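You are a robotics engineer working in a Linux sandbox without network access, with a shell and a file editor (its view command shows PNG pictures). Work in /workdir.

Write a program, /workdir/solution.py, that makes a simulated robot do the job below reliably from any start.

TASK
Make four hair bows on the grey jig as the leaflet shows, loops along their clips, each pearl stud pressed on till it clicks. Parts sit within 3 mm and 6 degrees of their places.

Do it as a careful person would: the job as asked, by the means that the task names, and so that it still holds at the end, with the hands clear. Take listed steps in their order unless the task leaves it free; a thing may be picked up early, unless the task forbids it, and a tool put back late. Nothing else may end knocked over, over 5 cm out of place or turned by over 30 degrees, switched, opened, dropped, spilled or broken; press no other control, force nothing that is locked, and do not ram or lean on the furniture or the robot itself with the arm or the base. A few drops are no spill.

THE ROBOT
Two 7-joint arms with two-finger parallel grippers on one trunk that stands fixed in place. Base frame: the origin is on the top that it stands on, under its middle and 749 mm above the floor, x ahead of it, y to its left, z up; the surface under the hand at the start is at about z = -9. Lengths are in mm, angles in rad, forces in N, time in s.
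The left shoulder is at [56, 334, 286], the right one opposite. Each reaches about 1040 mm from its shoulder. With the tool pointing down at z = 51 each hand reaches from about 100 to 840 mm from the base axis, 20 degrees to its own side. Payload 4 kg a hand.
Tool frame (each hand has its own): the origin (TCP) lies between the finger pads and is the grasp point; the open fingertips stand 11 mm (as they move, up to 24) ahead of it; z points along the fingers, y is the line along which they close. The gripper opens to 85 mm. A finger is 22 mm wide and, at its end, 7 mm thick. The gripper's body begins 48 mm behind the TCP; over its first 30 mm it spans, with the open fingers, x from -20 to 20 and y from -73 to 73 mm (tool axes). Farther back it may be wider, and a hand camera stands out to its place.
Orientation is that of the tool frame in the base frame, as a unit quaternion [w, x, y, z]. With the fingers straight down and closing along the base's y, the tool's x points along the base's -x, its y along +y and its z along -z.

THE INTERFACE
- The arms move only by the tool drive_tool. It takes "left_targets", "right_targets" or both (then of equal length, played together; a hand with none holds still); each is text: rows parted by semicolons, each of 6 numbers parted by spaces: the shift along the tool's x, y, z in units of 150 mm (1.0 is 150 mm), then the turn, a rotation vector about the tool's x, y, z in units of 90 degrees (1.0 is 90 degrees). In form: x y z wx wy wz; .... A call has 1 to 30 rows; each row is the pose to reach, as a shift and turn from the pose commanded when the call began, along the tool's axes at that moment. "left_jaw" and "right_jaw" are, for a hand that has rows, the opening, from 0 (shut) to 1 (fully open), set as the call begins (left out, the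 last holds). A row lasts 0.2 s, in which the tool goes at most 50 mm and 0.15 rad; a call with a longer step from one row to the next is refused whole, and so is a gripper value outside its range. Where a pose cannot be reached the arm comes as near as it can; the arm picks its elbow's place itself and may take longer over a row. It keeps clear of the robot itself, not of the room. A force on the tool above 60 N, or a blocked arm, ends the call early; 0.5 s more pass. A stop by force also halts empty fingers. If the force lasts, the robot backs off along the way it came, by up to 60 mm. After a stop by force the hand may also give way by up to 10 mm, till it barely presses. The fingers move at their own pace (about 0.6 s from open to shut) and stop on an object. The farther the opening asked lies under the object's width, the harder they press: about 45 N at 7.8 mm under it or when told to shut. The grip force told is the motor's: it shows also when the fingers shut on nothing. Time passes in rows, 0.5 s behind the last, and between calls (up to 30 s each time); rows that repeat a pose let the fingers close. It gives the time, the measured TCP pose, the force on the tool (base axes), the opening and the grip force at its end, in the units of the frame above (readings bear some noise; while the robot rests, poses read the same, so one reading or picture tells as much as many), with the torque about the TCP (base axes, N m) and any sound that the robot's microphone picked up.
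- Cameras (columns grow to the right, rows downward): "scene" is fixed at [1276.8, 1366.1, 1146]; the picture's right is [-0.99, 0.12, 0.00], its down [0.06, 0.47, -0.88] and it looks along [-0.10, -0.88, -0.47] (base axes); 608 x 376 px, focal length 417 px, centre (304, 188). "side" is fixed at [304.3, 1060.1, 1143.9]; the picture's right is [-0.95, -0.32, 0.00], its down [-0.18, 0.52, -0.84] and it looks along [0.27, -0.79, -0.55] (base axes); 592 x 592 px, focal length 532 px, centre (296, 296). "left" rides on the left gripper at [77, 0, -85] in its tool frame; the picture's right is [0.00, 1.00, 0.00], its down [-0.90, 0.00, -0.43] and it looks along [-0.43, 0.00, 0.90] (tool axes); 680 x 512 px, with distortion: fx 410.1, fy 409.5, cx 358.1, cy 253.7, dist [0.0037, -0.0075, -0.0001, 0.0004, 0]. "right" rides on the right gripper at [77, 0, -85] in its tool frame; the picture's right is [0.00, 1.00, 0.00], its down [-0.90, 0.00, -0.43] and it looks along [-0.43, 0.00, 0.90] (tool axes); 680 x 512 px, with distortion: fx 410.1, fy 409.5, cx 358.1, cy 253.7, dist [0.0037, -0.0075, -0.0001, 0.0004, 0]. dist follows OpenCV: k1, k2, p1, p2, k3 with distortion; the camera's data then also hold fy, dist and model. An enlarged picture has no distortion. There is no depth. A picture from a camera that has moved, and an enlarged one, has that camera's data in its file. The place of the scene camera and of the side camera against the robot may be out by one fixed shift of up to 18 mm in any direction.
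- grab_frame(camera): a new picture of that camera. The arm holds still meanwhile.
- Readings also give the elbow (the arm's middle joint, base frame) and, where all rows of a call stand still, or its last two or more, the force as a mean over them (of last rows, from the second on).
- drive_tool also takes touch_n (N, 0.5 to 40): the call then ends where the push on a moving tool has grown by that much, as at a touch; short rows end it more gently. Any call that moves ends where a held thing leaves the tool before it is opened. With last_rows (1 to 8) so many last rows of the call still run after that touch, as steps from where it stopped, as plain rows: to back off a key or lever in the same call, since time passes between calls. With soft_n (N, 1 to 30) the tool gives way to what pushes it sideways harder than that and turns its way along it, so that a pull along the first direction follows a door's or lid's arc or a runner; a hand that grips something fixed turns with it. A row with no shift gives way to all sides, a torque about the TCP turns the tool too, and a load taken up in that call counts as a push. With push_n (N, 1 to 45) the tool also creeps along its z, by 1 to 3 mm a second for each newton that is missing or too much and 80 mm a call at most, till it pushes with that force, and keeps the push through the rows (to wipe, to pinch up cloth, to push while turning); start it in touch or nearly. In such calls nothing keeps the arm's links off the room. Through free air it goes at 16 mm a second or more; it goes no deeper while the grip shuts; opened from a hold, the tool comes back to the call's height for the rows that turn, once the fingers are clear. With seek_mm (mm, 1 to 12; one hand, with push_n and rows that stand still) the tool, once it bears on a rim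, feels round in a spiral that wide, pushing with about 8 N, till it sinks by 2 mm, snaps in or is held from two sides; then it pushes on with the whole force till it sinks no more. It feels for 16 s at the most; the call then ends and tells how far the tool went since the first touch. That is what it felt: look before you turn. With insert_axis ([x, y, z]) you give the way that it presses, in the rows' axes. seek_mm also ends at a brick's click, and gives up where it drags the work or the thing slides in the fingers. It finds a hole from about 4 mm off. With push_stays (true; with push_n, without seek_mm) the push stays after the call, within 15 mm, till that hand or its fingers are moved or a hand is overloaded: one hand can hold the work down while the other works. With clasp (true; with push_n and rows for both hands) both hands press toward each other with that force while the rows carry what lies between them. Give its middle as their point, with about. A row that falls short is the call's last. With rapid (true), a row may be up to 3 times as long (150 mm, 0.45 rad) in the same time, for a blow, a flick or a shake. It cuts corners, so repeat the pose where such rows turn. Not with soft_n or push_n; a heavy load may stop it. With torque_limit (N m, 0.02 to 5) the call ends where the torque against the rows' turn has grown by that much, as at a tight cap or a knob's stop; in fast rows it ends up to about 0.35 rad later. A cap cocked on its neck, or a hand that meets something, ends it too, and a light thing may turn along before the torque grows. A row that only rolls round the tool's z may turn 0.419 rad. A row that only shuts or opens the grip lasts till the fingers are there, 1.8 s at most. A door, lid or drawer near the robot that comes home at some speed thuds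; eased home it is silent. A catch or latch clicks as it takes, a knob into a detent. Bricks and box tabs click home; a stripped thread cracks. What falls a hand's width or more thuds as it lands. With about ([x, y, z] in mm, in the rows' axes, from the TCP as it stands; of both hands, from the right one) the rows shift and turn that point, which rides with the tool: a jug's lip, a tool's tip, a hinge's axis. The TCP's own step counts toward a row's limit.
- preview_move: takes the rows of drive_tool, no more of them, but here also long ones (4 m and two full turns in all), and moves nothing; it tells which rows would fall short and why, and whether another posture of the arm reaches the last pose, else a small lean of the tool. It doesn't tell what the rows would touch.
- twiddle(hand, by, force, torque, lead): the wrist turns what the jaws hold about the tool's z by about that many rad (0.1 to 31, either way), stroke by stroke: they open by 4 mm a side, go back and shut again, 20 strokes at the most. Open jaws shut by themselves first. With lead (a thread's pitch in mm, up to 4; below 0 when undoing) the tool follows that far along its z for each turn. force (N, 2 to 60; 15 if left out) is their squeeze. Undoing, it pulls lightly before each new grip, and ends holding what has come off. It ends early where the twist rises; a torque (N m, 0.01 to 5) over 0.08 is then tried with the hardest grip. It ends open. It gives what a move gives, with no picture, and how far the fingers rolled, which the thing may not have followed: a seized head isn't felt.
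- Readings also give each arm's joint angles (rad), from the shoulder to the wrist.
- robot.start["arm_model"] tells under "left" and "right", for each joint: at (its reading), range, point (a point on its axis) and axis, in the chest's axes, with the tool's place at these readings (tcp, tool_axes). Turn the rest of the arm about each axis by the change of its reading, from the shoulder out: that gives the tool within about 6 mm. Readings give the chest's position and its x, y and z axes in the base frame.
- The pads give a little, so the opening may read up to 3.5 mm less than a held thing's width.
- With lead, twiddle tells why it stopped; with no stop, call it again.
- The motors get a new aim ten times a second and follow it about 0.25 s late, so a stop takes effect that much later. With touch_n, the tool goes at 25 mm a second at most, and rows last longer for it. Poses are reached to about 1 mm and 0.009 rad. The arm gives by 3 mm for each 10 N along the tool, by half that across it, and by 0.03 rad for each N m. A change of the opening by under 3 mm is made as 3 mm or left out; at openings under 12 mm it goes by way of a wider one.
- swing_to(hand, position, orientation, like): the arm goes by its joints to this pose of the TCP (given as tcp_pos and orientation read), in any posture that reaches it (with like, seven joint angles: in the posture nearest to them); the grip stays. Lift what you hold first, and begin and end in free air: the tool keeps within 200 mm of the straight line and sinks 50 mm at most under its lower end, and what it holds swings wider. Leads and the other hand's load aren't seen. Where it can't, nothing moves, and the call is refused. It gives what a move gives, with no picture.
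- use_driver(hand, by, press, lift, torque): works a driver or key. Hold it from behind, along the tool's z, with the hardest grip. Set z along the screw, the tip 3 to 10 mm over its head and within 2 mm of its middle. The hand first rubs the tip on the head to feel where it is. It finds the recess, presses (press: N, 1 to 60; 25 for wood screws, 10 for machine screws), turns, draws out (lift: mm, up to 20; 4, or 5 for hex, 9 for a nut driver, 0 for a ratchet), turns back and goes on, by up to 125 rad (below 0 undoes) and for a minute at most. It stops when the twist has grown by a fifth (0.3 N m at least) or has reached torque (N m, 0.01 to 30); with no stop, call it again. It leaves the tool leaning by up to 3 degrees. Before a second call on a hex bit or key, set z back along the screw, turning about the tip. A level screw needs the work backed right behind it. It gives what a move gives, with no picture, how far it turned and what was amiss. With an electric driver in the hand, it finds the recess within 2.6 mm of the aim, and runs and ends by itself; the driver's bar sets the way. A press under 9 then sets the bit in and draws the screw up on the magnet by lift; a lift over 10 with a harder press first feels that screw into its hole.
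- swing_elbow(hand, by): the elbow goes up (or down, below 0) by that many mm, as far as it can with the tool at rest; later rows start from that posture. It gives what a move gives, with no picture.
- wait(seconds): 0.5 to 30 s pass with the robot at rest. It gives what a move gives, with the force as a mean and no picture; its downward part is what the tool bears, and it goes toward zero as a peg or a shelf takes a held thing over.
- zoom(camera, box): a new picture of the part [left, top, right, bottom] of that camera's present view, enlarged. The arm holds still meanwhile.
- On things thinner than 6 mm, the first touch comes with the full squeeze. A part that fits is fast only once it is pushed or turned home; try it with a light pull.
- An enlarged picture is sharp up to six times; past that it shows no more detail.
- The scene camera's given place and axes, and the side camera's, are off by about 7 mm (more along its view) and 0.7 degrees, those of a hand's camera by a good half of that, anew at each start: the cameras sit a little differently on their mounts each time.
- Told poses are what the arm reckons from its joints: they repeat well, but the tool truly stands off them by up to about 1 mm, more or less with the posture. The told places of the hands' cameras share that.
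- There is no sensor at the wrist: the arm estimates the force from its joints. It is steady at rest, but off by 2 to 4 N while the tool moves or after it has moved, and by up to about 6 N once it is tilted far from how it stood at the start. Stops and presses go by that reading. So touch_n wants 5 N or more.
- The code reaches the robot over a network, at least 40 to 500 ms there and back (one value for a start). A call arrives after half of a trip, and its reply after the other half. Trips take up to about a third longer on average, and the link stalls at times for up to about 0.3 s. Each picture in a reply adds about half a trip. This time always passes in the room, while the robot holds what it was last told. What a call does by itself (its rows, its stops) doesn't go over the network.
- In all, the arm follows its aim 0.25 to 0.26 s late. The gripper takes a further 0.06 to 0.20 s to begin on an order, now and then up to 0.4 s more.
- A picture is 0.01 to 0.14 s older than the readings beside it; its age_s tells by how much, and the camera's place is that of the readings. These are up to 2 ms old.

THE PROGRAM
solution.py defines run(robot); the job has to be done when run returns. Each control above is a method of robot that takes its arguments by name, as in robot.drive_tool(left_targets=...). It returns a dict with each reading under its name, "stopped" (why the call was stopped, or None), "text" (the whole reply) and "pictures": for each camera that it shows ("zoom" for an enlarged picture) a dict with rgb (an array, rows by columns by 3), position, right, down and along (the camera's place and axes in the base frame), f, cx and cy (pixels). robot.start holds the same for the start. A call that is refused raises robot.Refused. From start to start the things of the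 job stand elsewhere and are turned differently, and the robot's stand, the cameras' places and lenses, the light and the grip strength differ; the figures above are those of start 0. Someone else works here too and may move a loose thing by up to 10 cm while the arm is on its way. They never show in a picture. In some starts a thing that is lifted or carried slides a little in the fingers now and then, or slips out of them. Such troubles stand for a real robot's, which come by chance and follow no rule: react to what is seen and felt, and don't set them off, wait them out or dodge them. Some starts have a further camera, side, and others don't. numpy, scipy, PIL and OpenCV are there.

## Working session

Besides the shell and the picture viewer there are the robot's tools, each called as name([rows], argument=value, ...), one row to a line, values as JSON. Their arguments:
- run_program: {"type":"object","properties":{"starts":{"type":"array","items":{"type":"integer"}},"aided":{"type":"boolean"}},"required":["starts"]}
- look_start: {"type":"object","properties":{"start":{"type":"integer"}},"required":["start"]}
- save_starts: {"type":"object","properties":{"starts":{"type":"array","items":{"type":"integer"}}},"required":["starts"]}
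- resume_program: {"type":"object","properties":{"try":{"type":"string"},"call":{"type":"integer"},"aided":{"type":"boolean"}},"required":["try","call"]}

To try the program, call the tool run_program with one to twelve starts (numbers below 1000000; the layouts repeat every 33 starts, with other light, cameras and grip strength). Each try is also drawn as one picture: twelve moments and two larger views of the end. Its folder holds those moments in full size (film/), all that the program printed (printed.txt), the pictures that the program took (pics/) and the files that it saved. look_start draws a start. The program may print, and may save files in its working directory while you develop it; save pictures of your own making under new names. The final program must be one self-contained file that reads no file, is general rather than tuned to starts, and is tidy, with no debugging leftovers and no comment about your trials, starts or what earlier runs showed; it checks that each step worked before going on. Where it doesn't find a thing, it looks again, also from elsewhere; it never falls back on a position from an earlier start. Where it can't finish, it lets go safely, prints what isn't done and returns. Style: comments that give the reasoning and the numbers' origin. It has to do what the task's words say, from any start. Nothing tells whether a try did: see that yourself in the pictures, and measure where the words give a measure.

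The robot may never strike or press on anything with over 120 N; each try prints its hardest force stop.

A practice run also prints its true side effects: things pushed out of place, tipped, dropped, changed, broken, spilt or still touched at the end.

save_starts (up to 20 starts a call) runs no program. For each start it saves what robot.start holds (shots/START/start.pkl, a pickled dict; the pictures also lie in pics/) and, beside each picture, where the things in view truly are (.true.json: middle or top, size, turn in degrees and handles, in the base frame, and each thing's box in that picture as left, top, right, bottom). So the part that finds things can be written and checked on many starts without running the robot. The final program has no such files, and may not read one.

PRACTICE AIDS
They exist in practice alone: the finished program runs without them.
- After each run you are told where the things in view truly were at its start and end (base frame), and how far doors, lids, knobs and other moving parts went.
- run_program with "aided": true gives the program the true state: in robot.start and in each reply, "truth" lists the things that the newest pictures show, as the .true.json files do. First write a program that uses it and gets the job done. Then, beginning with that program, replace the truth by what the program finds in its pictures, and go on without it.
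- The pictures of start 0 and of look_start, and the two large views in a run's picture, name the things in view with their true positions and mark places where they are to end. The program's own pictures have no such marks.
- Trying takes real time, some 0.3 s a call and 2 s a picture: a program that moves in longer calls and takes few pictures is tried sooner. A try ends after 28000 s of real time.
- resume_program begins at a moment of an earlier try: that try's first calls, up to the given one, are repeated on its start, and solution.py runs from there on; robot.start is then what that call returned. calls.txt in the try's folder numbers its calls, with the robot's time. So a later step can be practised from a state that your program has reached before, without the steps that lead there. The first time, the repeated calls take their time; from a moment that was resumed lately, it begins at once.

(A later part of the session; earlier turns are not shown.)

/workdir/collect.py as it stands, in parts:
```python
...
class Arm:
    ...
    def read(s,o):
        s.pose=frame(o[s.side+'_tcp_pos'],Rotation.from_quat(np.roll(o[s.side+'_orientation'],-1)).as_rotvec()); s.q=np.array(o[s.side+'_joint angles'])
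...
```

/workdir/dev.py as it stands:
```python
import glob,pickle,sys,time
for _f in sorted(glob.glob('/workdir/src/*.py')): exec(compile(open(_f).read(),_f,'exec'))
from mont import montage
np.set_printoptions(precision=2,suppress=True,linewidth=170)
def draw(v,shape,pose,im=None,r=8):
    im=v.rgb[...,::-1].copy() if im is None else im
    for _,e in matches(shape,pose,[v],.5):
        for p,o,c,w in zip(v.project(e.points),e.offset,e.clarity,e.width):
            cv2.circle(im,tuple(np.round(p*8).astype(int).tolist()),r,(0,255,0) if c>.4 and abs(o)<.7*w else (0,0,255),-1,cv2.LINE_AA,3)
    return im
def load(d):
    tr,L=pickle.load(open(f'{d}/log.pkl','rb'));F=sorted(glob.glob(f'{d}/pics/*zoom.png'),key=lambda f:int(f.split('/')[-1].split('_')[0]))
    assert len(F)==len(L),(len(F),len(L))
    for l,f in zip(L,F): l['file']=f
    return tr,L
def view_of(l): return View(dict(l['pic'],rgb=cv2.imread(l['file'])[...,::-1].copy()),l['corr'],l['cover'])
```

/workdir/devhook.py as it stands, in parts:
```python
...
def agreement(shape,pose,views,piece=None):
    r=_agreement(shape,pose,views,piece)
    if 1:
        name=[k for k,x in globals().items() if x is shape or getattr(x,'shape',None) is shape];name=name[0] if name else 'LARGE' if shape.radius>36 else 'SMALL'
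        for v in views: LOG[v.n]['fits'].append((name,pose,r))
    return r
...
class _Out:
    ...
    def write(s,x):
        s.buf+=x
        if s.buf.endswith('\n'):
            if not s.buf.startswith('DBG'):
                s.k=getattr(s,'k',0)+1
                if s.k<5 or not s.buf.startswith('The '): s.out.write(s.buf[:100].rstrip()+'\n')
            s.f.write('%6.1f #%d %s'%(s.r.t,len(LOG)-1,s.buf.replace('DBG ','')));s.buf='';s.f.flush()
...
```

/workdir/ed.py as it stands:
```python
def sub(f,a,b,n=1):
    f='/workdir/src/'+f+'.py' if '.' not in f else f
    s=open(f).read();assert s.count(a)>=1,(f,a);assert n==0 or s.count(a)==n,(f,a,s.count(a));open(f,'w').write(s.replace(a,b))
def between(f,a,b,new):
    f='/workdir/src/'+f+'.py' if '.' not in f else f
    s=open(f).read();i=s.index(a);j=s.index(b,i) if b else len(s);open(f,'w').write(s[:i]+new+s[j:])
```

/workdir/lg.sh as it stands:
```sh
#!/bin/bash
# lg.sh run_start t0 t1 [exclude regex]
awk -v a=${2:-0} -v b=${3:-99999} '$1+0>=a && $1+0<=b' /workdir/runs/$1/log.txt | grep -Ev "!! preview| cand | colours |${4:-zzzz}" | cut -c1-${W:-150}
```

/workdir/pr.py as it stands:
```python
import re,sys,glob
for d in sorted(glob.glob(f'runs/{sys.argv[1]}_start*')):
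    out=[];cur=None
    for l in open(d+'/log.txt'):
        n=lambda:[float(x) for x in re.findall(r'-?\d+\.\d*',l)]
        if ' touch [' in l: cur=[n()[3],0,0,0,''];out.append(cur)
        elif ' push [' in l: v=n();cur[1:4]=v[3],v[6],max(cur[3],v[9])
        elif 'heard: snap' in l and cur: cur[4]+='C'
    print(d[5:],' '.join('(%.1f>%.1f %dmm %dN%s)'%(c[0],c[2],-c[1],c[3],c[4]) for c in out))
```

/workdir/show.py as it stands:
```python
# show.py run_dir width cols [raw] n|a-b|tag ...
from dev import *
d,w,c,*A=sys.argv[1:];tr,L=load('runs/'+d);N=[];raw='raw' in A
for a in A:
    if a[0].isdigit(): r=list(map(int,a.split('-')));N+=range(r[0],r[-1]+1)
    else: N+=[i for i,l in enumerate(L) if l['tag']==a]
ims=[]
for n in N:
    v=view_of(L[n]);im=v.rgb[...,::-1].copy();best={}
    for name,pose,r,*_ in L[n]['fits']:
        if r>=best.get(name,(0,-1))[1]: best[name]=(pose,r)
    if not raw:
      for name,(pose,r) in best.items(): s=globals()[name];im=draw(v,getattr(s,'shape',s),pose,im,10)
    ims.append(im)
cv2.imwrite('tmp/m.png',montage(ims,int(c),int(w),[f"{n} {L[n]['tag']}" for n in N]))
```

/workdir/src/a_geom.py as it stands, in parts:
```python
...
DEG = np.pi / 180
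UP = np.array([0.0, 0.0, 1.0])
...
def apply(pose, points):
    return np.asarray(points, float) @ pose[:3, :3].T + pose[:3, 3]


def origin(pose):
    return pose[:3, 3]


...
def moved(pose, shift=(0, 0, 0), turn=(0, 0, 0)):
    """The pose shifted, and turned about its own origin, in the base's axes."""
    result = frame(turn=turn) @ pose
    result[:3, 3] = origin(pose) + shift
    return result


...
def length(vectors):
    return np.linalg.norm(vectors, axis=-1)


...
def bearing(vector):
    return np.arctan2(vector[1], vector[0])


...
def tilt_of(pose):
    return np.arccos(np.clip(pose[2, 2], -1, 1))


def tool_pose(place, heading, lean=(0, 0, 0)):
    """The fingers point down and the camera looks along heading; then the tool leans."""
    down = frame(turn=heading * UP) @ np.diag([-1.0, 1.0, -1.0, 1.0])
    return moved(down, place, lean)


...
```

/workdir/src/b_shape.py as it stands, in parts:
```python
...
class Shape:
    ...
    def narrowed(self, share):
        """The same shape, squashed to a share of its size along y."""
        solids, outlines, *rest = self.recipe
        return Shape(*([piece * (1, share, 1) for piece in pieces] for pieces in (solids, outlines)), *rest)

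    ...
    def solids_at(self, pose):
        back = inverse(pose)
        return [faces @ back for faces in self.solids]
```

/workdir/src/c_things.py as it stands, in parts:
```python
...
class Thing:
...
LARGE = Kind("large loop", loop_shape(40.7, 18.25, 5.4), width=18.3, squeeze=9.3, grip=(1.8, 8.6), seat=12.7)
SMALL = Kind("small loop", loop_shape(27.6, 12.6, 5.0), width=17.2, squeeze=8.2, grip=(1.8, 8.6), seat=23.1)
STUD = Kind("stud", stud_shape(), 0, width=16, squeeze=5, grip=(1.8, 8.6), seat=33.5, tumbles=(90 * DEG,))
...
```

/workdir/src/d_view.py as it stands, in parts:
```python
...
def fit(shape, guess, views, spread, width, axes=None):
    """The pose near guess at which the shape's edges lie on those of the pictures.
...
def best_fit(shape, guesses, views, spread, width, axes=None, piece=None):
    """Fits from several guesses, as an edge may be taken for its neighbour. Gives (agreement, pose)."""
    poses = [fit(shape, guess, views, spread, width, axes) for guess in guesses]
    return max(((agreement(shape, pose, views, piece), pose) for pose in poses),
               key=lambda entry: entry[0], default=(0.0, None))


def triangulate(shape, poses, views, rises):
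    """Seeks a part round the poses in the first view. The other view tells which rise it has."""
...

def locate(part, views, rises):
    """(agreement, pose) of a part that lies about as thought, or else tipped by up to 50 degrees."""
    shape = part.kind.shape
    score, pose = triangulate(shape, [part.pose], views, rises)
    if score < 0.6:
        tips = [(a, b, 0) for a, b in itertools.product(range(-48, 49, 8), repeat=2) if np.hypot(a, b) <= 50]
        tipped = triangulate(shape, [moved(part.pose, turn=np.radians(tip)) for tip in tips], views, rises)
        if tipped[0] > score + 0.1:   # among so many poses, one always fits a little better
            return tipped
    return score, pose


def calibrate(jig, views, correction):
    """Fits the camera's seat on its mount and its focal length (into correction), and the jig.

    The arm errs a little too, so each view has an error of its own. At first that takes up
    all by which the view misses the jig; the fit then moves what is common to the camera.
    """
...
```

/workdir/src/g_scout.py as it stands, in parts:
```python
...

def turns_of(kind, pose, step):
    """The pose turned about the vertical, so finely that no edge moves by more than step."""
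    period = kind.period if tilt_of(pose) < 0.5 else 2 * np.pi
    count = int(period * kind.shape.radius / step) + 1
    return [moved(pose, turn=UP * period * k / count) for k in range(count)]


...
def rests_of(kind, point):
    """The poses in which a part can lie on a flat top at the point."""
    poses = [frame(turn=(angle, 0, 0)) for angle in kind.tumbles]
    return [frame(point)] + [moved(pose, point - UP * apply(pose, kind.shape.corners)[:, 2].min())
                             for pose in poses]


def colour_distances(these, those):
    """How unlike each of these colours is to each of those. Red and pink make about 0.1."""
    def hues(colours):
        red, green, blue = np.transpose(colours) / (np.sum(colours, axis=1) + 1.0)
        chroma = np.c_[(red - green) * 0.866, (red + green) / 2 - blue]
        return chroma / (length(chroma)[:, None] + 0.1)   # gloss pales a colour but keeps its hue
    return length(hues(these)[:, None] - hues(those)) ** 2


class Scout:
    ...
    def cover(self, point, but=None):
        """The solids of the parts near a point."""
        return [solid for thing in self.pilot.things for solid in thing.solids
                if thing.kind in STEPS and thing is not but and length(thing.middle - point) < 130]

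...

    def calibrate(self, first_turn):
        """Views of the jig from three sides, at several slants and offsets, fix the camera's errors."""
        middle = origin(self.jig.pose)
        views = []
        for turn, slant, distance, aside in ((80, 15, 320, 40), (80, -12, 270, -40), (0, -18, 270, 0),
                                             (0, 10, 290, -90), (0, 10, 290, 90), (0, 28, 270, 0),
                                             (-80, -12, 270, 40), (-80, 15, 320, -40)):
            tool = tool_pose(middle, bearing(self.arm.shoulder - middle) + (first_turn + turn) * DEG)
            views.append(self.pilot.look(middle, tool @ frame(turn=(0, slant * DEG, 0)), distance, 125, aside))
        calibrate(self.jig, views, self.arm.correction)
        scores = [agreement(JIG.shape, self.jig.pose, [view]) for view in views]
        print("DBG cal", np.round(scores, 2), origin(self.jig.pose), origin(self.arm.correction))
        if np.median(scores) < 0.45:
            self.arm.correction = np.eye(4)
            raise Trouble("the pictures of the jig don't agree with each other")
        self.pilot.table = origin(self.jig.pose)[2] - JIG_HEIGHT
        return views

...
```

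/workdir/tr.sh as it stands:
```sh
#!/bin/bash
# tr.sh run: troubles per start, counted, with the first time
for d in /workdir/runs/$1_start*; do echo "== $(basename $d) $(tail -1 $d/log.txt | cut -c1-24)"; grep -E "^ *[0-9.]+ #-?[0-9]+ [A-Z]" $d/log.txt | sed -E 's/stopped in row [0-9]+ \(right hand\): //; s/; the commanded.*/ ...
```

run_program(starts=[3,5,9,16,18,1], aided=true)

```text
start 3: the program ran to its end; ended at 1160 s after 981 calls; force stops 0; side effects: none; picture: runs/016_start3/film.png
truly, at the start (base frame, mm): bow jig middle [469.0, -62.0, 3.0], turned 135.0 degrees; bow clip middle [683.0, -336.0, 21.0], turned 126.0 degrees; large ribbon loop middle [716.0, -175.0, 6.0], turned 120.0 degrees; small ribbon loop middle [277.0, 115.0, 6.0], turned 143.0 degrees; bow clip middle [720.0, -312.0, 21.0], turned -47.0 degrees; large ribbon loop middle [765.0, -143.0, 6.0], turned 122.0 degrees; small ribbon loop middle [238.0, 72.0, 6.0], turned 140.0 degrees; bow clip middle [780.0, -273.0, 21.0], turned 122.0 degrees; large ribbon loop middle [596.0, -423.0, -2.0], turned -40.0 degrees; small ribbon loop middle [355.0, 201.0, 6.0], turned 137.0 degrees; bow clip middle [829.0, -241.0, 21.0], turned 120.0 degrees; large ribbon loop middle [675.0, -242.0, 6.0], turned 144.0 degrees; small ribbon loop middle [397.0, 278.0, -2.0], turned 148.0 degrees; pearl stud middle [335.0, 104.0, 8.0], turned -136.0 degrees; pearl stud middle [326.0, 315.0, 0.0], turned 76.0 degrees; pearl stud middle [175.0, 112.0, 8.0], turned 170.0 degrees
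truly, at the end (base frame, mm): bow jig middle [469.0, -62.0, 3.0], turned 135.0 degrees; bow clip middle [401.0, -48.0, 29.0], turned 135.0 degrees; large ribbon loop middle [537.0, -75.0, 26.0], turned 135.0 degrees; small ribbon loop middle [536.0, -75.0, 37.0], turned -45.0 degrees; bow clip middle [455.0, 7.0, 29.0], turned -45.0 degrees; large ribbon loop middle [455.0, 7.0, 26.0], turned 137.0 degrees; small ribbon loop middle [455.0, 7.0, 37.0], turned -45.0 degrees; bow clip middle [537.0, -76.0, 29.0], turned 135.0 degrees; large ribbon loop middle [483.0, -129.0, 26.0], turned -46.0 degrees; small ribbon loop middle [482.0, -129.0, 37.0], turned -45.0 degrees; bow clip middle [483.0, -129.0, 29.0], turned -45.0 degrees; large ribbon loop middle [402.0, -48.0, 26.0], turned 134.0 degrees; small ribbon loop middle [401.0, -48.0, 37.0], turned 135.0 degrees; pearl stud middle [401.0, -48.0, 50.0], turned -150.0 degrees; pearl stud middle [483.0, -129.0, 50.0], turned 43.0 degrees; pearl stud middle [537.0, -76.0, 50.0], turned 126.0 degrees
The small loop for bow 1: it isn't under the fingers
All four bows are made.

start 5: the program ran to its end; ended at 1028 s after 1088 calls; force stops 0; side effects: none; picture: runs/016_start5/film.png
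truly, at the start (base frame, mm): bow jig middle [472.0, 10.0, 3.0], turned -140.0 degrees; bow clip middle [693.0, -272.0, 21.0], turned 127.0 degrees; large ribbon loop middle [723.0, -110.0, 6.0], turned 121.0 degrees; small ribbon loop middle [278.0, 134.0, 6.0], turned 136.0 degrees; bow clip middle [769.0, -249.0, 21.0], turned -7.0 degrees; large ribbon loop middle [771.0, -78.0, 6.0], turned 123.0 degrees; small ribbon loop middle [235.0, 96.0, 6.0], turned 133.0 degrees; bow clip middle [778.0, -188.0, 21.0], turned -148.0 degrees; large ribbon loop middle [595.0, -443.0, -2.0], turned 148.0 degrees; small ribbon loop middle [381.0, 200.0, 7.0], turned -123.0 degrees; bow clip middle [837.0, -175.0, 21.0], turned 121.0 degrees; large ribbon loop middle [675.0, -142.0, 6.0], turned 127.0 degrees; small ribbon loop middle [322.0, 172.0, 6.0], turned 127.0 degrees; pearl stud middle [318.0, 237.0, 8.0], turned -117.0 degrees; bow leaflet middle [347.0, -249.0, 125.0], turned 133.0 degrees; stud parts board middle [270.0, 187.0, -1.0], turned 131.0 degrees
truly, at the end (base frame, mm): bow jig middle [473.0, 10.0, 3.0], turned -140.0 degrees; bow clip middle [541.0, 18.0, 29.0], turned -140.0 degrees; large ribbon loop middle [493.0, 77.0, 26.0], turned -140.0 degrees; small ribbon loop middle [493.0, 77.0, 37.0], turned 40.0 degrees; bow clip middle [452.0, -57.0, 29.0], turned 40.0 degrees; large ribbon loop middle [405.0, 2.0, 26.0], turned -140.0 degrees; small ribbon loop middle [404.0, 1.0, 37.0], turned 37.0 degrees; bow clip middle [493.0, 77.0, 29.0], turned -140.0 degrees; large ribbon loop middle [541.0, 18.0, 26.0], turned -139.0 degrees; small ribbon loop middle [541.0, 19.0, 37.0], turned -137.0 degrees; bow clip middle [404.0, 1.0, 29.0], turned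 -140.0 degrees; large ribbon loop middle [452.0, -57.0, 26.0], turned -141.0 degrees; small ribbon loop middle [452.0, -57.0, 37.0], turned 42.0 degrees; pearl stud middle [541.0, 18.0, 50.0], turned -109.0 degrees; pearl stud middle [404.0, 1.0, 50.0], turned -179.0 degrees; pearl stud middle [452.0, -57.0, 50.0], turned -162.0 degrees
The clip for bow 4: stopped in row 4 (right hand): the held thing left the tool; the commanded pose
The small loop for bow 3: stopped in row 4 (right hand): the held thing left the tool; the commanded
All four bows are made.

start 9: the program ran to its end; ended at 1081 s after 983 calls; force stops 0; side effects: none; picture: runs/016_start9/film.png
truly, at the start (base frame, mm): bow jig middle [491.0, -32.0, 7.0], turned 140.0 degrees; bow clip middle [560.0, -371.0, 17.0], turned -115.0 degrees; large ribbon loop middle [707.0, -111.0, 10.0], turned 137.0 degrees; small ribbon loop middle [329.0, 121.0, 9.0], turned 7.0 degrees; bow clip middle [732.0, -187.0, 25.0], turned 50.0 degrees; large ribbon loop middle [744.0, -66.0, 10.0], turned 139.0 degrees; small ribbon loop middle [247.0, 82.0, 9.0], turned 144.0 degrees; bow clip middle [782.0, -186.0, 25.0], turned 60.0 degrees; large ribbon loop middle [633.0, -200.0, 10.0], turned 141.0 degrees; small ribbon loop middle [393.0, 197.0, 10.0], turned -129.0 degrees; bow clip middle [834.0, -141.0, 25.0], turned 137.0 degrees; large ribbon loop middle [670.0, -155.0, 10.0], turned 143.0 degrees; small ribbon loop middle [316.0, 223.0, 9.0], turned -133.0 degrees; pearl stud middle [212.0, 205.0, 12.0], turned -146.0 degrees; pearl stud middle [251.0, 178.0, 12.0], turned 52.0 degrees; pearl stud middle [420.0, 258.0, 4.0], turned -174.0 degrees
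truly, at the end (base frame, mm): bow jig middle [491.0, -32.0, 7.0], turned 140.0 degrees; bow clip middle [511.0, -98.0, 33.0], turned -40.0 degrees; large ribbon loop middle [561.0, -41.0, 30.0], turned 140.0 degrees; small ribbon loop middle [561.0, -41.0, 40.0], turned -40.0 degrees; bow clip middle [423.0, -24.0, 33.0], turned 140.0 degrees; large ribbon loop middle [471.0, 35.0, 30.0], turned 140.0 degrees; small ribbon loop middle [471.0, 35.0, 40.0], turned -40.0 degrees; bow clip middle [471.0, 35.0, 33.0], turned 140.0 degrees; large ribbon loop middle [512.0, -98.0, 30.0], turned 140.0 degrees; small ribbon loop middle [511.0, -98.0, 40.0], turned 140.0 degrees; bow clip middle [560.0, -40.0, 33.0], turned 140.0 degrees; large ribbon loop middle [422.0, -23.0, 30.0], turned 140.0 degrees; small ribbon loop middle [423.0, -24.0, 40.0], turned 139.0 degrees; pearl stud middle [511.0, -98.0, 54.0], turned 174.0 degrees; pearl stud middle [423.0, -24.0, 54.0], turned 12.0 degrees; pearl stud middle [471.0, 35.0, 54.0], turned 176.0 degrees
All four bows are made.

start 16: the program ran to its end; ended at 871 s after 896 calls; force stops 0; side effects: none; picture: runs/016_start16/film.png
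truly, at the start (base frame, mm): bow jig middle [508.0, 22.0, 9.0], turned -141.0 degrees; bow clip middle [630.0, -467.0, 19.0], turned -8.0 degrees; large ribbon loop middle [728.0, -145.0, 12.0], turned 143.0 degrees; small ribbon loop middle [316.0, 117.0, 12.0], turned 143.0 degrees; bow clip middle [792.0, -259.0, 27.0], turned 147.0 degrees; large ribbon loop middle [761.0, -97.0, 12.0], turned 145.0 degrees; small ribbon loop middle [277.0, 74.0, 12.0], turned 140.0 degrees; bow clip middle [799.0, -183.0, 27.0], turned -156.0 degrees; large ribbon loop middle [663.0, -241.0, 12.0], turned 147.0 degrees; small ribbon loop middle [334.0, 238.0, 12.0], turned -33.0 degrees; bow clip middle [880.0, -187.0, 27.0], turned -136.0 degrees; large ribbon loop middle [696.0, -193.0, 12.0], turned 149.0 degrees; small ribbon loop middle [355.0, 160.0, 12.0], turned 134.0 degrees; pearl stud middle [216.0, 132.0, 14.0], turned 130.0 degrees; pearl stud middle [296.0, 277.0, 14.0], turned -86.0 degrees; pearl stud middle [278.0, 196.0, 14.0], turned 58.0 degrees
truly, at the end (base frame, mm): bow jig middle [508.0, 22.0, 9.0], turned -141.0 degrees; bow clip middle [439.0, 16.0, 35.0], turned 39.0 degrees; large ribbon loop middle [530.0, 89.0, 32.0], turned -142.0 degrees; small ribbon loop middle [529.0, 89.0, 43.0], turned 41.0 degrees; bow clip middle [577.0, 30.0, 35.0], turned -141.0 degrees; large ribbon loop middle [439.0, 16.0, 32.0], turned -141.0 degrees; small ribbon loop middle [438.0, 16.0, 43.0], turned 40.0 degrees; bow clip middle [529.0, 89.0, 35.0], turned -141.0 degrees; large ribbon loop middle [576.0, 30.0, 32.0], turned -143.0 degrees; small ribbon loop middle [577.0, 30.0, 43.0], turned -140.0 degrees; bow clip middle [487.0, -43.0, 35.0], turned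 -141.0 degrees; large ribbon loop middle [487.0, -43.0, 32.0], turned -140.0 degrees; small ribbon loop middle [486.0, -44.0, 43.0], turned 36.0 degrees; pearl stud middle [487.0, -43.0, 56.0], turned 79.0 degrees; pearl stud middle [439.0, 16.0, 56.0], turned -107.0 degrees; pearl stud middle [577.0, 30.0, 56.0], turned 7.0 degrees
All four bows are made.

start 18: the program ran to its end; ended at 945 s after 934 calls; force stops 0; side effects: none; picture: runs/016_start18/film.png
truly, at the start (base frame, mm): bow jig middle [477.0, -59.0, 5.0], turned 136.0 degrees; bow clip middle [595.0, -401.0, 15.0], turned -27.0 degrees; large ribbon loop middle [719.0, -168.0, 8.0], turned 129.0 degrees; small ribbon loop middle [235.0, 152.0, 7.0], turned -128.0 degrees; bow clip middle [820.0, -190.0, 23.0], turned -137.0 degrees; large ribbon loop middle [762.0, -129.0, 8.0], turned 131.0 degrees; small ribbon loop middle [268.0, 54.0, 7.0], turned 141.0 degrees; bow clip middle [798.0, -285.0, 23.0], turned -19.0 degrees; large ribbon loop middle [708.0, -327.0, 8.0], turned 143.0 degrees; small ribbon loop middle [407.0, 154.0, 7.0], turned 166.0 degrees; bow clip middle [865.0, -220.0, 23.0], turned 121.0 degrees; large ribbon loop middle [676.0, -207.0, 8.0], turned 135.0 degrees; small ribbon loop middle [345.0, 140.0, 7.0], turned 135.0 degrees; pearl stud middle [387.0, 285.0, 2.0], turned -127.0 degrees; pearl stud middle [310.0, 264.0, 10.0], turned -99.0 degrees; pearl stud middle [367.0, 206.0, 10.0], turned -58.0 degrees
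truly, at the end (base frame, mm): bow jig middle [477.0, -59.0, 5.0], turned 136.0 degrees; bow clip middle [408.0, -45.0, 31.0], turned -44.0 degrees; large ribbon loop middle [545.0, -72.0, 28.0], turned 136.0 degrees; small ribbon loop middle [545.0, -72.0, 38.0], turned 136.0 degrees; bow clip middle [462.0, 9.0, 31.0], turned -44.0 degrees; large ribbon loop middle [462.0, 9.0, 28.0], turned 136.0 degrees; small ribbon loop middle [462.0, 9.0, 38.0], turned -44.0 degrees; bow clip middle [545.0, -72.0, 31.0], turned -44.0 degrees; large ribbon loop middle [492.0, -127.0, 28.0], turned 136.0 degrees; small ribbon loop middle [491.0, -127.0, 38.0], turned 135.0 degrees; bow clip middle [491.0, -127.0, 31.0], turned -44.0 degrees; large ribbon loop middle [408.0, -44.0, 28.0], turned 136.0 degrees; small ribbon loop middle [408.0, -45.0, 38.0], turned -44.0 degrees; pearl stud middle [545.0, -72.0, 51.0], turned -171.0 degrees; pearl stud middle [491.0, -127.0, 51.0], turned -144.0 degrees; pearl stud middle [462.0, 9.0, 51.0], turned -72.0 degrees
All four bows are made.

start 1: the program ran to its end; ended at 969 s after 962 calls; force stops 0; side effects: none; picture: runs/016_start1/film.png
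truly, at the start (base frame, mm): bow jig middle [441.0, -44.0, 5.0], turned 136.0 degrees; bow clip middle [619.0, -266.0, 23.0], turned 33.0 degrees; large ribbon loop middle [680.0, -162.0, 8.0], turned 131.0 degrees; small ribbon loop middle [231.0, 216.0, 7.0], turned -41.0 degrees; bow clip middle [705.0, -270.0, 23.0], turned 46.0 degrees; large ribbon loop middle [722.0, -122.0, 8.0], turned 133.0 degrees; small ribbon loop middle [229.0, 82.0, 7.0], turned 138.0 degrees; bow clip middle [769.0, -164.0, 23.0], turned 48.0 degrees; large ribbon loop middle [595.0, -419.0, 0.0], turned -141.0 degrees; small ribbon loop middle [349.0, 207.0, 7.0], turned 135.0 degrees; bow clip middle [803.0, -206.0, 23.0], turned 131.0 degrees; large ribbon loop middle [639.0, -203.0, 8.0], turned 137.0 degrees; small ribbon loop middle [340.0, 316.0, -1.0], turned 162.0 degrees; pearl stud middle [350.0, 157.0, 10.0], turned 150.0 degrees; pearl stud middle [312.0, 176.0, 10.0], turned 71.0 degrees; pearl stud middle [239.0, 268.0, 10.0], turned 64.0 degrees
truly, at the end (base frame, mm): bow jig middle [441.0, -44.0, 5.0], turned 136.0 degrees; bow clip middle [373.0, -30.0, 31.0], turned 136.0 degrees; large ribbon loop middle [510.0, -56.0, 28.0], turned 137.0 degrees; small ribbon loop middle [510.0, -56.0, 38.0], turned 135.0 degrees; bow clip middle [510.0, -57.0, 31.0], turned 136.0 degrees; large ribbon loop middle [427.0, 24.0, 28.0], turned 136.0 degrees; small ribbon loop middle [427.0, 24.0, 38.0], turned -44.0 degrees; bow clip middle [426.0, 24.0, 31.0], turned 136.0 degrees; large ribbon loop middle [457.0, -111.0, 28.0], turned 136.0 degrees; small ribbon loop middle [457.0, -110.0, 38.0], turned -44.0 degrees; bow clip middle [456.0, -111.0, 31.0], turned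 136.0 degrees; large ribbon loop middle [373.0, -30.0, 28.0], turned 137.0 degrees; small ribbon loop middle [374.0, -30.0, 38.0], turned 136.0 degrees; pearl stud middle [373.0, -30.0, 52.0], turned 136.0 degrees; pearl stud middle [426.0, 24.0, 52.0], turned 57.0 degrees; pearl stud middle [456.0, -111.0, 52.0], turned 20.0 degrees
The clip for bow 4: stopped in row 4 (right hand): the held thing left the tool; the commanded pose
All four bows are made.
```

```bash
cd /workdir && ls runs | tail -8 && ./tr.sh 016 && grep -hE "stopover" -A4 runs/016_start*/log.txt | grep -E "stopover|grasp|shut" | cut -c1-120; python3 pr.py 016 | cut -c1-150 | head -30
```

```text
015_start5
015_start6
016_start1
016_start16
016_start18
016_start3
016_start5
016_start9
== 016_start1  968.7 #262 cpu 166.1948
346.3 #133 x1 The clip for bow 4: the held thing left the tool
968.7 #262 x1 All four bows are made.
== 016_start16  870.4 #223 cpu 134.0328
870.4 #223 x1 All four bows are made.
== 016_start18  944.6 #219 cpu 138.4551
944.6 #219 x1 All four bows are made.
== 016_start3 1159.1 #240 cpu 160.5948
646.2 #151 x1 The small loop for bow 1: it isn't under the fingers
1159.1 #240 x1 All four bows are made.
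== 016_start5 1028.0 #269 cpu 182.1253
337.8 #126 x1 The clip for bow 4: the held thing left the tool
675.2 #198 x1 The small loop for bow 3: the held thing left the tool
1028.0 #269 x1 All four bows are made.
== 016_start9 1080.4 #235 cpu 148.0841
1080.4 #235 x1 All four bows are made.
 460.8 #120 stopover [ 703.72 -283.21    0.8 ] [-0.  0.  1.] 0.0 True
 468.3 #120 grasp [ 762.38 -143.28   28.24] 122 [ 1.54 -5.8 ] 27.564163427575778 [-0.16  0.51 27.73]
 478.6 #121 shut 15.6 38.6 [ 0.01  0.24 27.31]
 520.5 #167 stopover [ 701.41 -129.7     1.22] [-0.  0.  1.] 0.0 True
 525.6 #167 grasp [767.57 -78.71  31.74] 123 [ 3.01 -8.48] 27.99022512918433 [-0.19  0.78 31.06]
 535.1 #168 shut 15.1 22.4 [-0.31  0.27 30.28]
 424.9 #120 stopover [ 728.2  -217.94    4.77] [0. 0. 1.] 0.0 True
 429.7 #120 grasp [742.5  -66.83  32.09] 139 [ 2.16 -5.6 ] 27.5154580531754 [-0.25  0.47 27.78]
 439.9 #121 shut 16.0 30.6 [ 0.32  0.91 27.57]
016_start1 (-0.4>-2.0 12mm 22NC) (-0.1>-1.8 7mm 12NC) (-0.2>-1.9 9mm 14NC) (-0.3>-1.7 7mm 14NC)
016_start16 (0.3>-1.0 4mm 9NC) (0.5>-1.0 4mm 9NC) (0.4>-1.0 4mm 7NC) (-0.0>-1.1 4mm 8NC)
016_start18 (-0.5>-2.0 9mm 15NC) (-0.4>-2.3 13mm 20NC) (-0.5>-2.3 13mm 18NC) (-0.4>-2.3 10mm 17NC)
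016_start3 (-0.2>-1.3 7mm 14NC) (0.3>-1.3 6mm 10NC) (0.2>-1.1 3mm 4NC) (-0.0>-1.2 4mm 6NC)
016_start5 (-0.2>-1.9 16mm 24NC) (-0.5>-2.1 15mm 23NC) (-0.4>-2.1 16mm 27NC) (-0.2>-2.0 13mm 26NC)
016_start9 (0.1>-1.6 7mm 17NC) (-0.0>-1.5 9mm 18NC) (0.2>-1.1 6mm 13NC) (0.2>-1.3 7mm 13NC)
```

```bash
cd /workdir && for s in 16 5; do grep -E " yaw (small|large)|====|touch|snap" runs/016_start$s/log.txt | tail -20 | cut -c1-110; done; grep -B4 "under the fingers" runs/016_start3/log.txt runs/015_start5/log.txt | cut -c24-150
```

```text
 727.3 #195 yaw small loop [-1.51  0.95] T[-0.5  0.9 -0.3] yaw 0.5 tilt 0
 727.3 #195 yaw large loop [1.71 0.88] T[0.1 0.3 0.2] yaw 0.2 tilt 0
 734.8 #195 touch [-0.29 -0.01  0.48]
 737.9 #195 !! drive_tool heard: snap
 745.7 #198 yaw small loop [-1.47  0.95] T[ 0.4  0.7 -0.3] yaw 0.4 tilt 0
 745.7 #198 yaw large loop [1.78 0.89] T[0.  0.1 0.2] yaw 0.2 tilt 0
 745.7 #198 ==== stud 2
 786.0 #207 yaw small loop [0.08 0.92] T[-0.1  1.  -0.3] yaw -0.1 tilt 0
 786.0 #207 yaw large loop [-0.3   0.89] T[0.4 0.8 0.2] yaw 0.2 tilt 0
 793.4 #207 touch [0.2  0.2  0.37]
 796.5 #207 !! drive_tool heard: snap
 804.2 #210 yaw small loop [0.1  0.95] T[-0.2  0.8 -0.3] yaw -0.1 tilt 0
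 804.2 #210 yaw large loop [-0.31  0.89] T[0.3 0.6 0.2] yaw 0.3 tilt 0
 804.2 #210 ==== stud 3
 845.0 #219 yaw small loop [-1.62  0.95] T[ 0.2  0.7 -0.3] yaw -0.4 tilt 0
 845.0 #219 yaw large loop [-0.13  0.93] T[0.1 0.6 0.2] yaw 0.1 tilt 0
 852.5 #219 touch [ 0.15  0.26 -0.02]
 855.6 #219 !! drive_tool heard: snap
 863.4 #222 yaw small loop [-1.5   0.94] T[ 0.3  0.4 -0.3] yaw 0.5 tilt 0
 863.4 #222 yaw large loop [-0.09  0.92] T[0.1 0.2 0.2] yaw 0.0 tilt 0
 862.8 #241 yaw small loop [-0.13  0.94] T[0.7 0.8 0.2] yaw 0.1 tilt 0
 862.8 #241 yaw large loop [-1.11  0.89] T[0.1 0.7 0.7] yaw 0.1 tilt 0
 871.3 #241 touch [-0.27  0.03 -0.46]
 881.5 #241 !! drive_tool heard: snap
 889.5 #244 yaw small loop [-1.04  0.62] T[0.4 0.4 0.2] yaw -2.0 tilt 0
 889.5 #244 yaw large loop [-1.07  0.88] T[0.1 0.3 0.7] yaw 0.1 tilt 0
 889.5 #244 ==== stud 2
 929.0 #253 yaw small loop [-1.68  0.93] T[0.2 0.  0.2] yaw -0.3 tilt 0
 929.0 #253 yaw large loop [0.91 0.88] T[0.4 0.7 0.7] yaw 0.1 tilt 0
 936.5 #253 touch [ 0.34  0.53 -0.36]
 947.9 #253 !! drive_tool heard: snap
 955.9 #256 yaw small loop [-1.73  0.94] T[0.2 0.6 0.2] yaw -0.3 tilt 0
 955.9 #256 yaw large loop [0.85 0.91] T[0.4 0.3 0.7] yaw 0.2 tilt 0
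 955.9 #256 ==== stud 3
 997.1 #265 yaw small loop [-0.35  0.97] T[ 0.6 -0.   0.2] yaw 0.3 tilt 0
 997.1 #265 yaw large loop [0.25 0.92] T[-0.   0.3  0.7] yaw -0.3 tilt 0
1004.7 #265 touch [ 0.22  0.37 -0.16]
1013.8 #265 !! drive_tool heard: snap
1021.6 #268 yaw small loop [2.61 0.95] T[-0.2  0.7  0.2] yaw 0.4 tilt 0
1021.6 #268 yaw large loop [0.2  0.93] T[-0.4  0.2  0.7] yaw -0.2 tilt 0
- 637.8 #150 measure small loop [396.55 278.46  -7.7 ] [-0.31  0.58  0.82] T[-0.5  0.4 -0.5] yaw 0.2 tilt 0
- 637.8 #150 flat 0.81 T[-0.6  0.4 -0.2] yaw 0.2 tilt 0
- 640.3 #150 grasp [396.41 278.44  18.65] -32 [ 0. -0.] 26.2 [ 0.    0.   26.04]
- 646.2 #151 above [-0.19 -0.24 -0.  ] 0.01
: 646.2 #151 The small loop for bow 1: it isn't under the fingers

- 971.9 #300 measure stud [239.58 178.74  13.3 ] [ 20.37 138.8    0.56] T[-4.3  1.9 -0.8] yaw 0.0 tilt 0
- 971.9 #300 stopover [294.44 218.9    8.97] [ 0.71 -0.71  0.  ] 0.0
- 979.9 #300 grasp [226.89 184.37  27.24] -24 [ -5.19 -11.7 ] 25.0 [-10.46  -0.    16.67]
- 983.8 #301 above [ 0.39 -0.14 -0.  ] 0.25
: 983.8 #301 The stud for bow 2: it isn't under the fingers
```

```bash
cd /workdir && python3 show.py 016_start3 330 1 151 && cp tmp/m.png tmp/a.png && python3 show.py 015_start5 330 2 299 300 && cp tmp/m.png tmp/b.png && python3 show.py 016_start5 330 1 244 && python3 -c "
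import cv2,numpy as np
I=[cv2.imread('tmp/%s.png'%n) for n in 'abm'];h=max(i.shape[0] for i in I)
cv2.imwrite('tmp/m.png',np.hstack([cv2.copyMakeBorder(i,0,h-i.shape[0],0,0,0) for i in I]))"; W=140 ./lg.sh 015_start5 0 1030 | grep -E "stud \[2[34][0-9]\.[0-9]* +1[78]" | cut -c1-140; python3 - <<'E'
import pickle
tr,L=pickle.load(open('/workdir/runs/016_start3/log.pkl','rb'))
for n in (150,151): print(L[n]['tool'][:3,3].round(1),L[n]['pic'].get('age_s'),[ (t['centre'],t['yaw']) for t in L[n]['truth'] if 'small' in t['name']])
E
```

```text
 104.6 #48 conf stud [238. 179.   1.] [8.27 0.44] T[-1.4 -0.1 -6.8] yaw 0.0 tilt 0
 104.6 #49 conf stud [236. 181.   5.] [14.34  0.55] T[-3.4  1.9 -3.2] yaw 0.0 tilt 0
 104.6 #49 new stud [236. 181.   5.]
 124.5 #60 conf stud [239. 179.  12.] [10.75  0.93] T[-0.3 -0.2  3.8] yaw 0.0 tilt 0
 971.9 #300 measure stud [239.58 178.74  13.3 ] [ 20.37 138.8    0.56] T[-4.3  1.9 -0.8] yaw 0.0 tilt 0
[401.8 232.3  95. ] 0.025 [([277.0, 115.0, 6.0], 143.0), ([238.0, 72.0, 6.0], 140.0), ([355.0, 201.0, 6.0], 137.0), ([397.0, 278.0, -2.0], 148.0)]
[396.3 278.3  32.7] 0.033 [([277.0, 115.0, 6.0], 143.0), ([238.0, 72.0, 6.0], 140.0), ([355.0, 201.0, 6.0], 137.0), ([432.0, 216.0, -2.0], 153.0)]
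```

View /workdir/tmp/m.png

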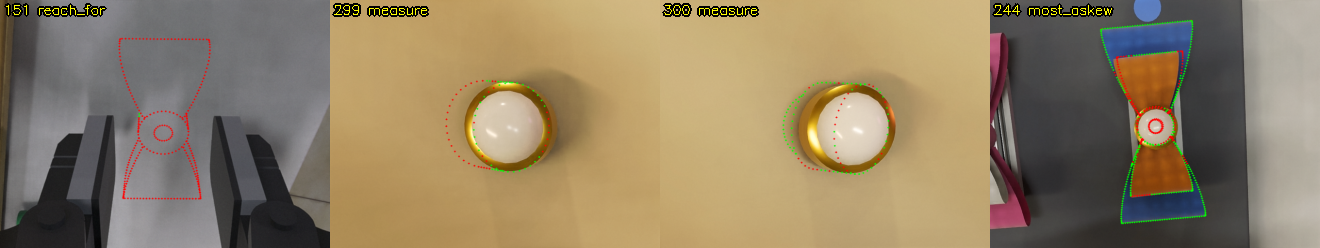

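```bash
cd /workdir && cat > e3.py <<'E'
from ed import *
between('d_view','def locate(part','def calibrate','''def locate(part, views, rises):
    """(agreement, pose) of a part that lies about as thought, on another face, or tipped by up to 50 degrees."""
    kind, shape = part.kind, part.kind.shape
    score, pose = triangulate(shape, [part.pose], views, rises)
    flat = [turned for rest in rests_of(kind, part.foot) for turned in turns_of(kind, rest, 2.5)]
    flat = [moved(other, (part.middle - apply(other, shape.middle)) * (1, 1, 0)) for other in flat]
    tipped = [moved(part.pose, turn=np.radians([a, b, 0]))
              for a, b in itertools.product(range(-48, 49, 8), repeat=2) if np.hypot(a, b) <= 50]
    for others in (flat, tipped):
        if score < 0.6:
            found = triangulate(shape, others, views, rises)
            if found[0] > score + 0.1:   # among so many poses, one always fits a little better
                score, pose = found
    return score, pose


''')
s=open('src/g_scout.py').read();i=s.index('def turns_of');j=s.index('def colour_distances')
open('src/g_scout.py','w').write(s[:i]+s[j:]);open('src/c_things.py','a').write(s[i:j])
E
python3 e3.py && cat > t9.py <<'E'
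from dev import *
tr,L=load('runs/015_start5');V=[view_of(L[n]) for n in (299,300)]
p=[f[1] for f in L[300]['fits']][0];t0=time.time();s,q=locate(Thing(STUD,p),V,range(-9,10,3));print(s,origin(q),tilt_of(q)/DEG,time.time()-t0)
tr,L=load('runs/016_start5');l=L[244];v=view_of(l);v.cover=v.cover[:6]+STUD.shape.solids_at([f for f in L[243]['fits'] if f[0]=='STUD'][-1][1])
F=sorted([f for f in l['fits'] if f[0]=='SMALL'],key=lambda f:-f[2]);p=F[0][1];print([(round(f[2],2),round(bearing(f[1][:,0])/DEG,1)) for f in F[:3]])
for w in (2,1):
  print([(round(agreement(SMALL.shape,q,[v]),2),round(bearing(q[:,0])/DEG,1)) for t in (-6,-4,-2,0,2,4,6,8) for q in [fit(SMALL.shape,moved(p,turn=t*DEG*UP),[v],(1,1,.01,1e-4,1e-4,.1),w)]])
R=[]
for d in sorted(glob.glob('runs/01[56]_start*')):
    tr,L=load(d)
    for n,l in enumerate(L):
        if l['tag']=='check_load' and l['fits'][0][0] in('LARGE','SMALL'):
            k=globals()[l['fits'][0][0]];v=view_of(l);sh=k.shape.narrowed(14.7/k.width);f=max(l['fits'],key=lambda f:f[2])
            t=min([t for t in l['truth'] if k.name[:5] in t['name']],key=lambda t:length(t['centre']-origin(f[1])))
            if t.get('tilt',0)>2: continue
            axes=tool_pose(UP,bearing(l['tool'][:,1])-90*DEG)[:3,:3];row=[f[2],(apply(f[1],sh.middle)-t['centre'])@axes[:,0]]
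            for sx,sp in((1,.005),(1,.05)):
                s,q=best_fit(sh,[moved(f[1],-a*UP+b*axes[:,0]) for a in(0,-2,2) for b in (0,1.5,-1.5)],[v],(sx,.3,2,.002,sp,.05),1.5,axes)
                e=apply(q,sh.middle)-t['centre'];row+=[s,e@axes[:,0],e[2],tilt_of(q)/DEG]
            R.append(row+[k is LARGE])
            if abs(row[1])>1.1 or abs(row[3])>1.1: print(d[5:],n,k.name[:5],np.round(row,2))
R=np.array(R,float)
for k in (0,1): print(R[R[:,-1]==k].mean(0),'\n',R[R[:,-1]==k].std(0))
E
python3 t9.py 2>&1 | sed 's/np.float64//g' | cut -c1-170 | tail -32
```

```text
015_start33 113 large [ 0.48  1.63  0.66 -0.41 -1.15  0.27  0.69 -0.57 -1.45  0.07]
015_start33 147 large [ 0.57 -1.21  0.73 -0.8  -2.24  0.24  0.78 -0.69 -1.63  1.07]
015_start33 156 large [ 0.52  1.23  0.68 -0.43 -2.23  0.21  0.69 -0.65 -2.69  0.7 ]
015_start33 171 small [ 0.73 -0.67  0.67 -2.01 -2.86  0.19  0.74 -1.8  -2.69  2.64]
015_start33 189 small [ 0.74 -1.45  0.73 -1.14 -2.07  0.24  0.82 -2.17 -3.08  2.76]
015_start5 143 large [ 0.68 -1.47  0.81 -0.25 -0.47  0.11  0.81 -0.27 -0.5   0.19]
015_start5 161 large [0.68 1.64 0.77 0.45 0.07 0.13 0.79 0.28 0.57 2.34]
015_start6 166 small [ 0.69  1.35  0.76  0.49  0.08  0.36  0.77  0.36 -0.16  0.96]
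015_start6 184 small [ 0.51  1.38  0.79 -0.17  0.73  0.21  0.8  -0.34  0.52  0.28]
016_start1 156 large [ 0.69 -1.52  0.73 -0.69  0.13  0.28  0.76 -1.09 -0.68  0.98]
016_start1 183 small [ 0.55 -0.22  0.7  -1.52 -0.17  0.02  0.73 -1.71 -0.64  0.72]
016_start1 210 small [ 0.77 -1.17  0.73 -1.41 -1.63  0.08  0.79 -1.91 -1.9   1.89]
016_start16 117 large [ 0.54 -1.91  0.72 -0.27 -1.15  0.21  0.73 -0.56 -1.66  0.64]
016_start16 135 large [ 0.64 -1.52  0.78 -0.05 -1.3   0.35  0.8  -0.1  -1.59  0.93]
016_start18 104 large [0.62 1.48 0.63 0.61 0.3  0.36 0.77 1.75 2.12 1.94]
016_start18 113 large [0.72 1.3  0.61 1.07 2.16 0.27 0.78 1.48 1.83 2.65]
016_start18 122 large [0.71 1.79 0.65 1.16 0.32 0.29 0.77 1.98 1.22 2.35]
016_start18 149 small [ 0.75  1.7   0.75  1.06 -0.27  0.36  0.8   1.88  0.82  1.28]
016_start18 158 small [0.73 0.03 0.77 1.59 0.88 0.05 0.76 1.5  0.74 0.25]
016_start18 167 small [0.65 1.19 0.75 0.79 0.87 0.24 0.78 1.09 1.31 0.84]
016_start5 192 small [ 0.6   1.58  0.81 -0.51 -1.47  0.15  0.81 -0.4  -1.28  0.24]
016_start5 208 small [ 0.63  1.83  0.69  0.53 -0.93  0.27  0.74  0.38 -0.95  1.01]
016_start5 217 small [ 0.74  1.59  0.76  0.29  0.09  0.21  0.8  -0.06 -0.47  0.82]
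016_start9 115 large [ 0.73 -0.11  0.59  1.1   2.07  0.08  0.75  1.59  2.24  2.26]
016_start9 127 large [0.7  1.23 0.6  1.74 2.71 0.15 0.8  2.08 1.94 2.23]
016_start9 145 large [0.72 0.03 0.55 1.58 1.74 0.25 0.72 1.93 1.59 1.92]
016_start9 154 small [0.58 1.49 0.7  0.75 0.11 0.25 0.74 1.31 0.88 1.23]
016_start9 163 small [0.67 1.34 0.75 1.19 0.27 0.3  0.76 1.33 0.45 0.17]
[ 0.66  0.52  0.71 -0.02 -0.27  0.21  0.76 -0.31 -0.62  1.18  0.  ] 
 [0.08 0.84 0.05 0.75 0.76 0.1  0.05 0.96 1.02 0.65 0.  ]
[ 0.63  0.06  0.69  0.02 -0.18  0.19  0.74  0.06 -0.27  1.02  1.  ] 
 [0.08 1.   0.06 0.64 1.04 0.1  0.05 0.91 1.3  0.68 0.  ]
```

```bash
cd /workdir && python3 - <<'E'
from ed import *
sub('/workdir/t9.py',"for sx,sp in((1,.005),(1,.05)):","for sx,sp in((1,.005),):")
sub('/workdir/t9.py',"            R.append(row+[k is LARGE])\n","""            P=[f for f in L[n-1]['fits'] if f[0]=='POST']
            if not P: continue
            c=min([t['centre'] for t in l['truth'] if 'bow clip' in t['name']],key=lambda c:length(c-origin(P[-1][1])));ep=(origin(P[-1][1])-c)@axes[:,0]
            R.append([row[1]-ep,row[3]-ep,(row[1]+row[3])/2-ep,row[1]/3+row[3]*2/3-ep,ep,k is LARGE])
""")
sub('/workdir/t9.py',"            if abs(row[1])>1.1 or abs(row[3])>1.1: print(d[5:],n,k.name[:5],np.round(row,2))\n","")
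sub('/workdir/t9.py',"R[R[:,-1]==k].std(0))","R[R[:,-1]==k].std(0),abs(R[R[:,-1]==k]).max(0))")
E
python3 t9.py 2>&1 | sed 's/np.float64//g' | cut -c1-170; cat runs/01[456]_start*/log.txt | awk '/====/{k=$4; first=1} / down /{ if(first){n[k]++; first=0; c=1} else {c++; if(c==2) r[k]++} } END{for(k in n) print k,n[k],r[k]+0}'
```

```text
0.6683707531093637 [237.4  179.32  -3.29] 0.8660637126170648 0.4184591770172119
[((0.62), (41.0)), ((0.43), (46.5)), ((0.35), (-144.5))]
[((0.63), (41.0)), ((0.67), (41.5)), ((0.96), (42.8)), ((0.96), (42.8)), ((0.96), (42.8)), ((0.96), (42.8)), ((0.96), (42.8)), ((0.96), (42.8))]
[((0.38), (37.4)), ((0.46), (38.9)), ((0.79), (42.2)), ((0.96), (42.8)), ((0.96), (42.8)), ((0.96), (42.8)), ((0.95), (42.8)), ((0.67), (43.9))]
[ 0.23 -0.31 -0.04 -0.13  0.29  0.  ] 
 [0.8  0.74 0.65 0.66 0.51 0.  ] [1.67 2.33 1.66 1.88 1.54 0.  ]
[-0.12 -0.15 -0.13 -0.14  0.17  1.  ] 
 [0.97 0.7  0.7  0.66 0.41 0.  ] [2.66 1.63 1.84 1.77 0.89 1.  ]
clip 68 0
small 60 0
stud 60 0
large 62 2
```

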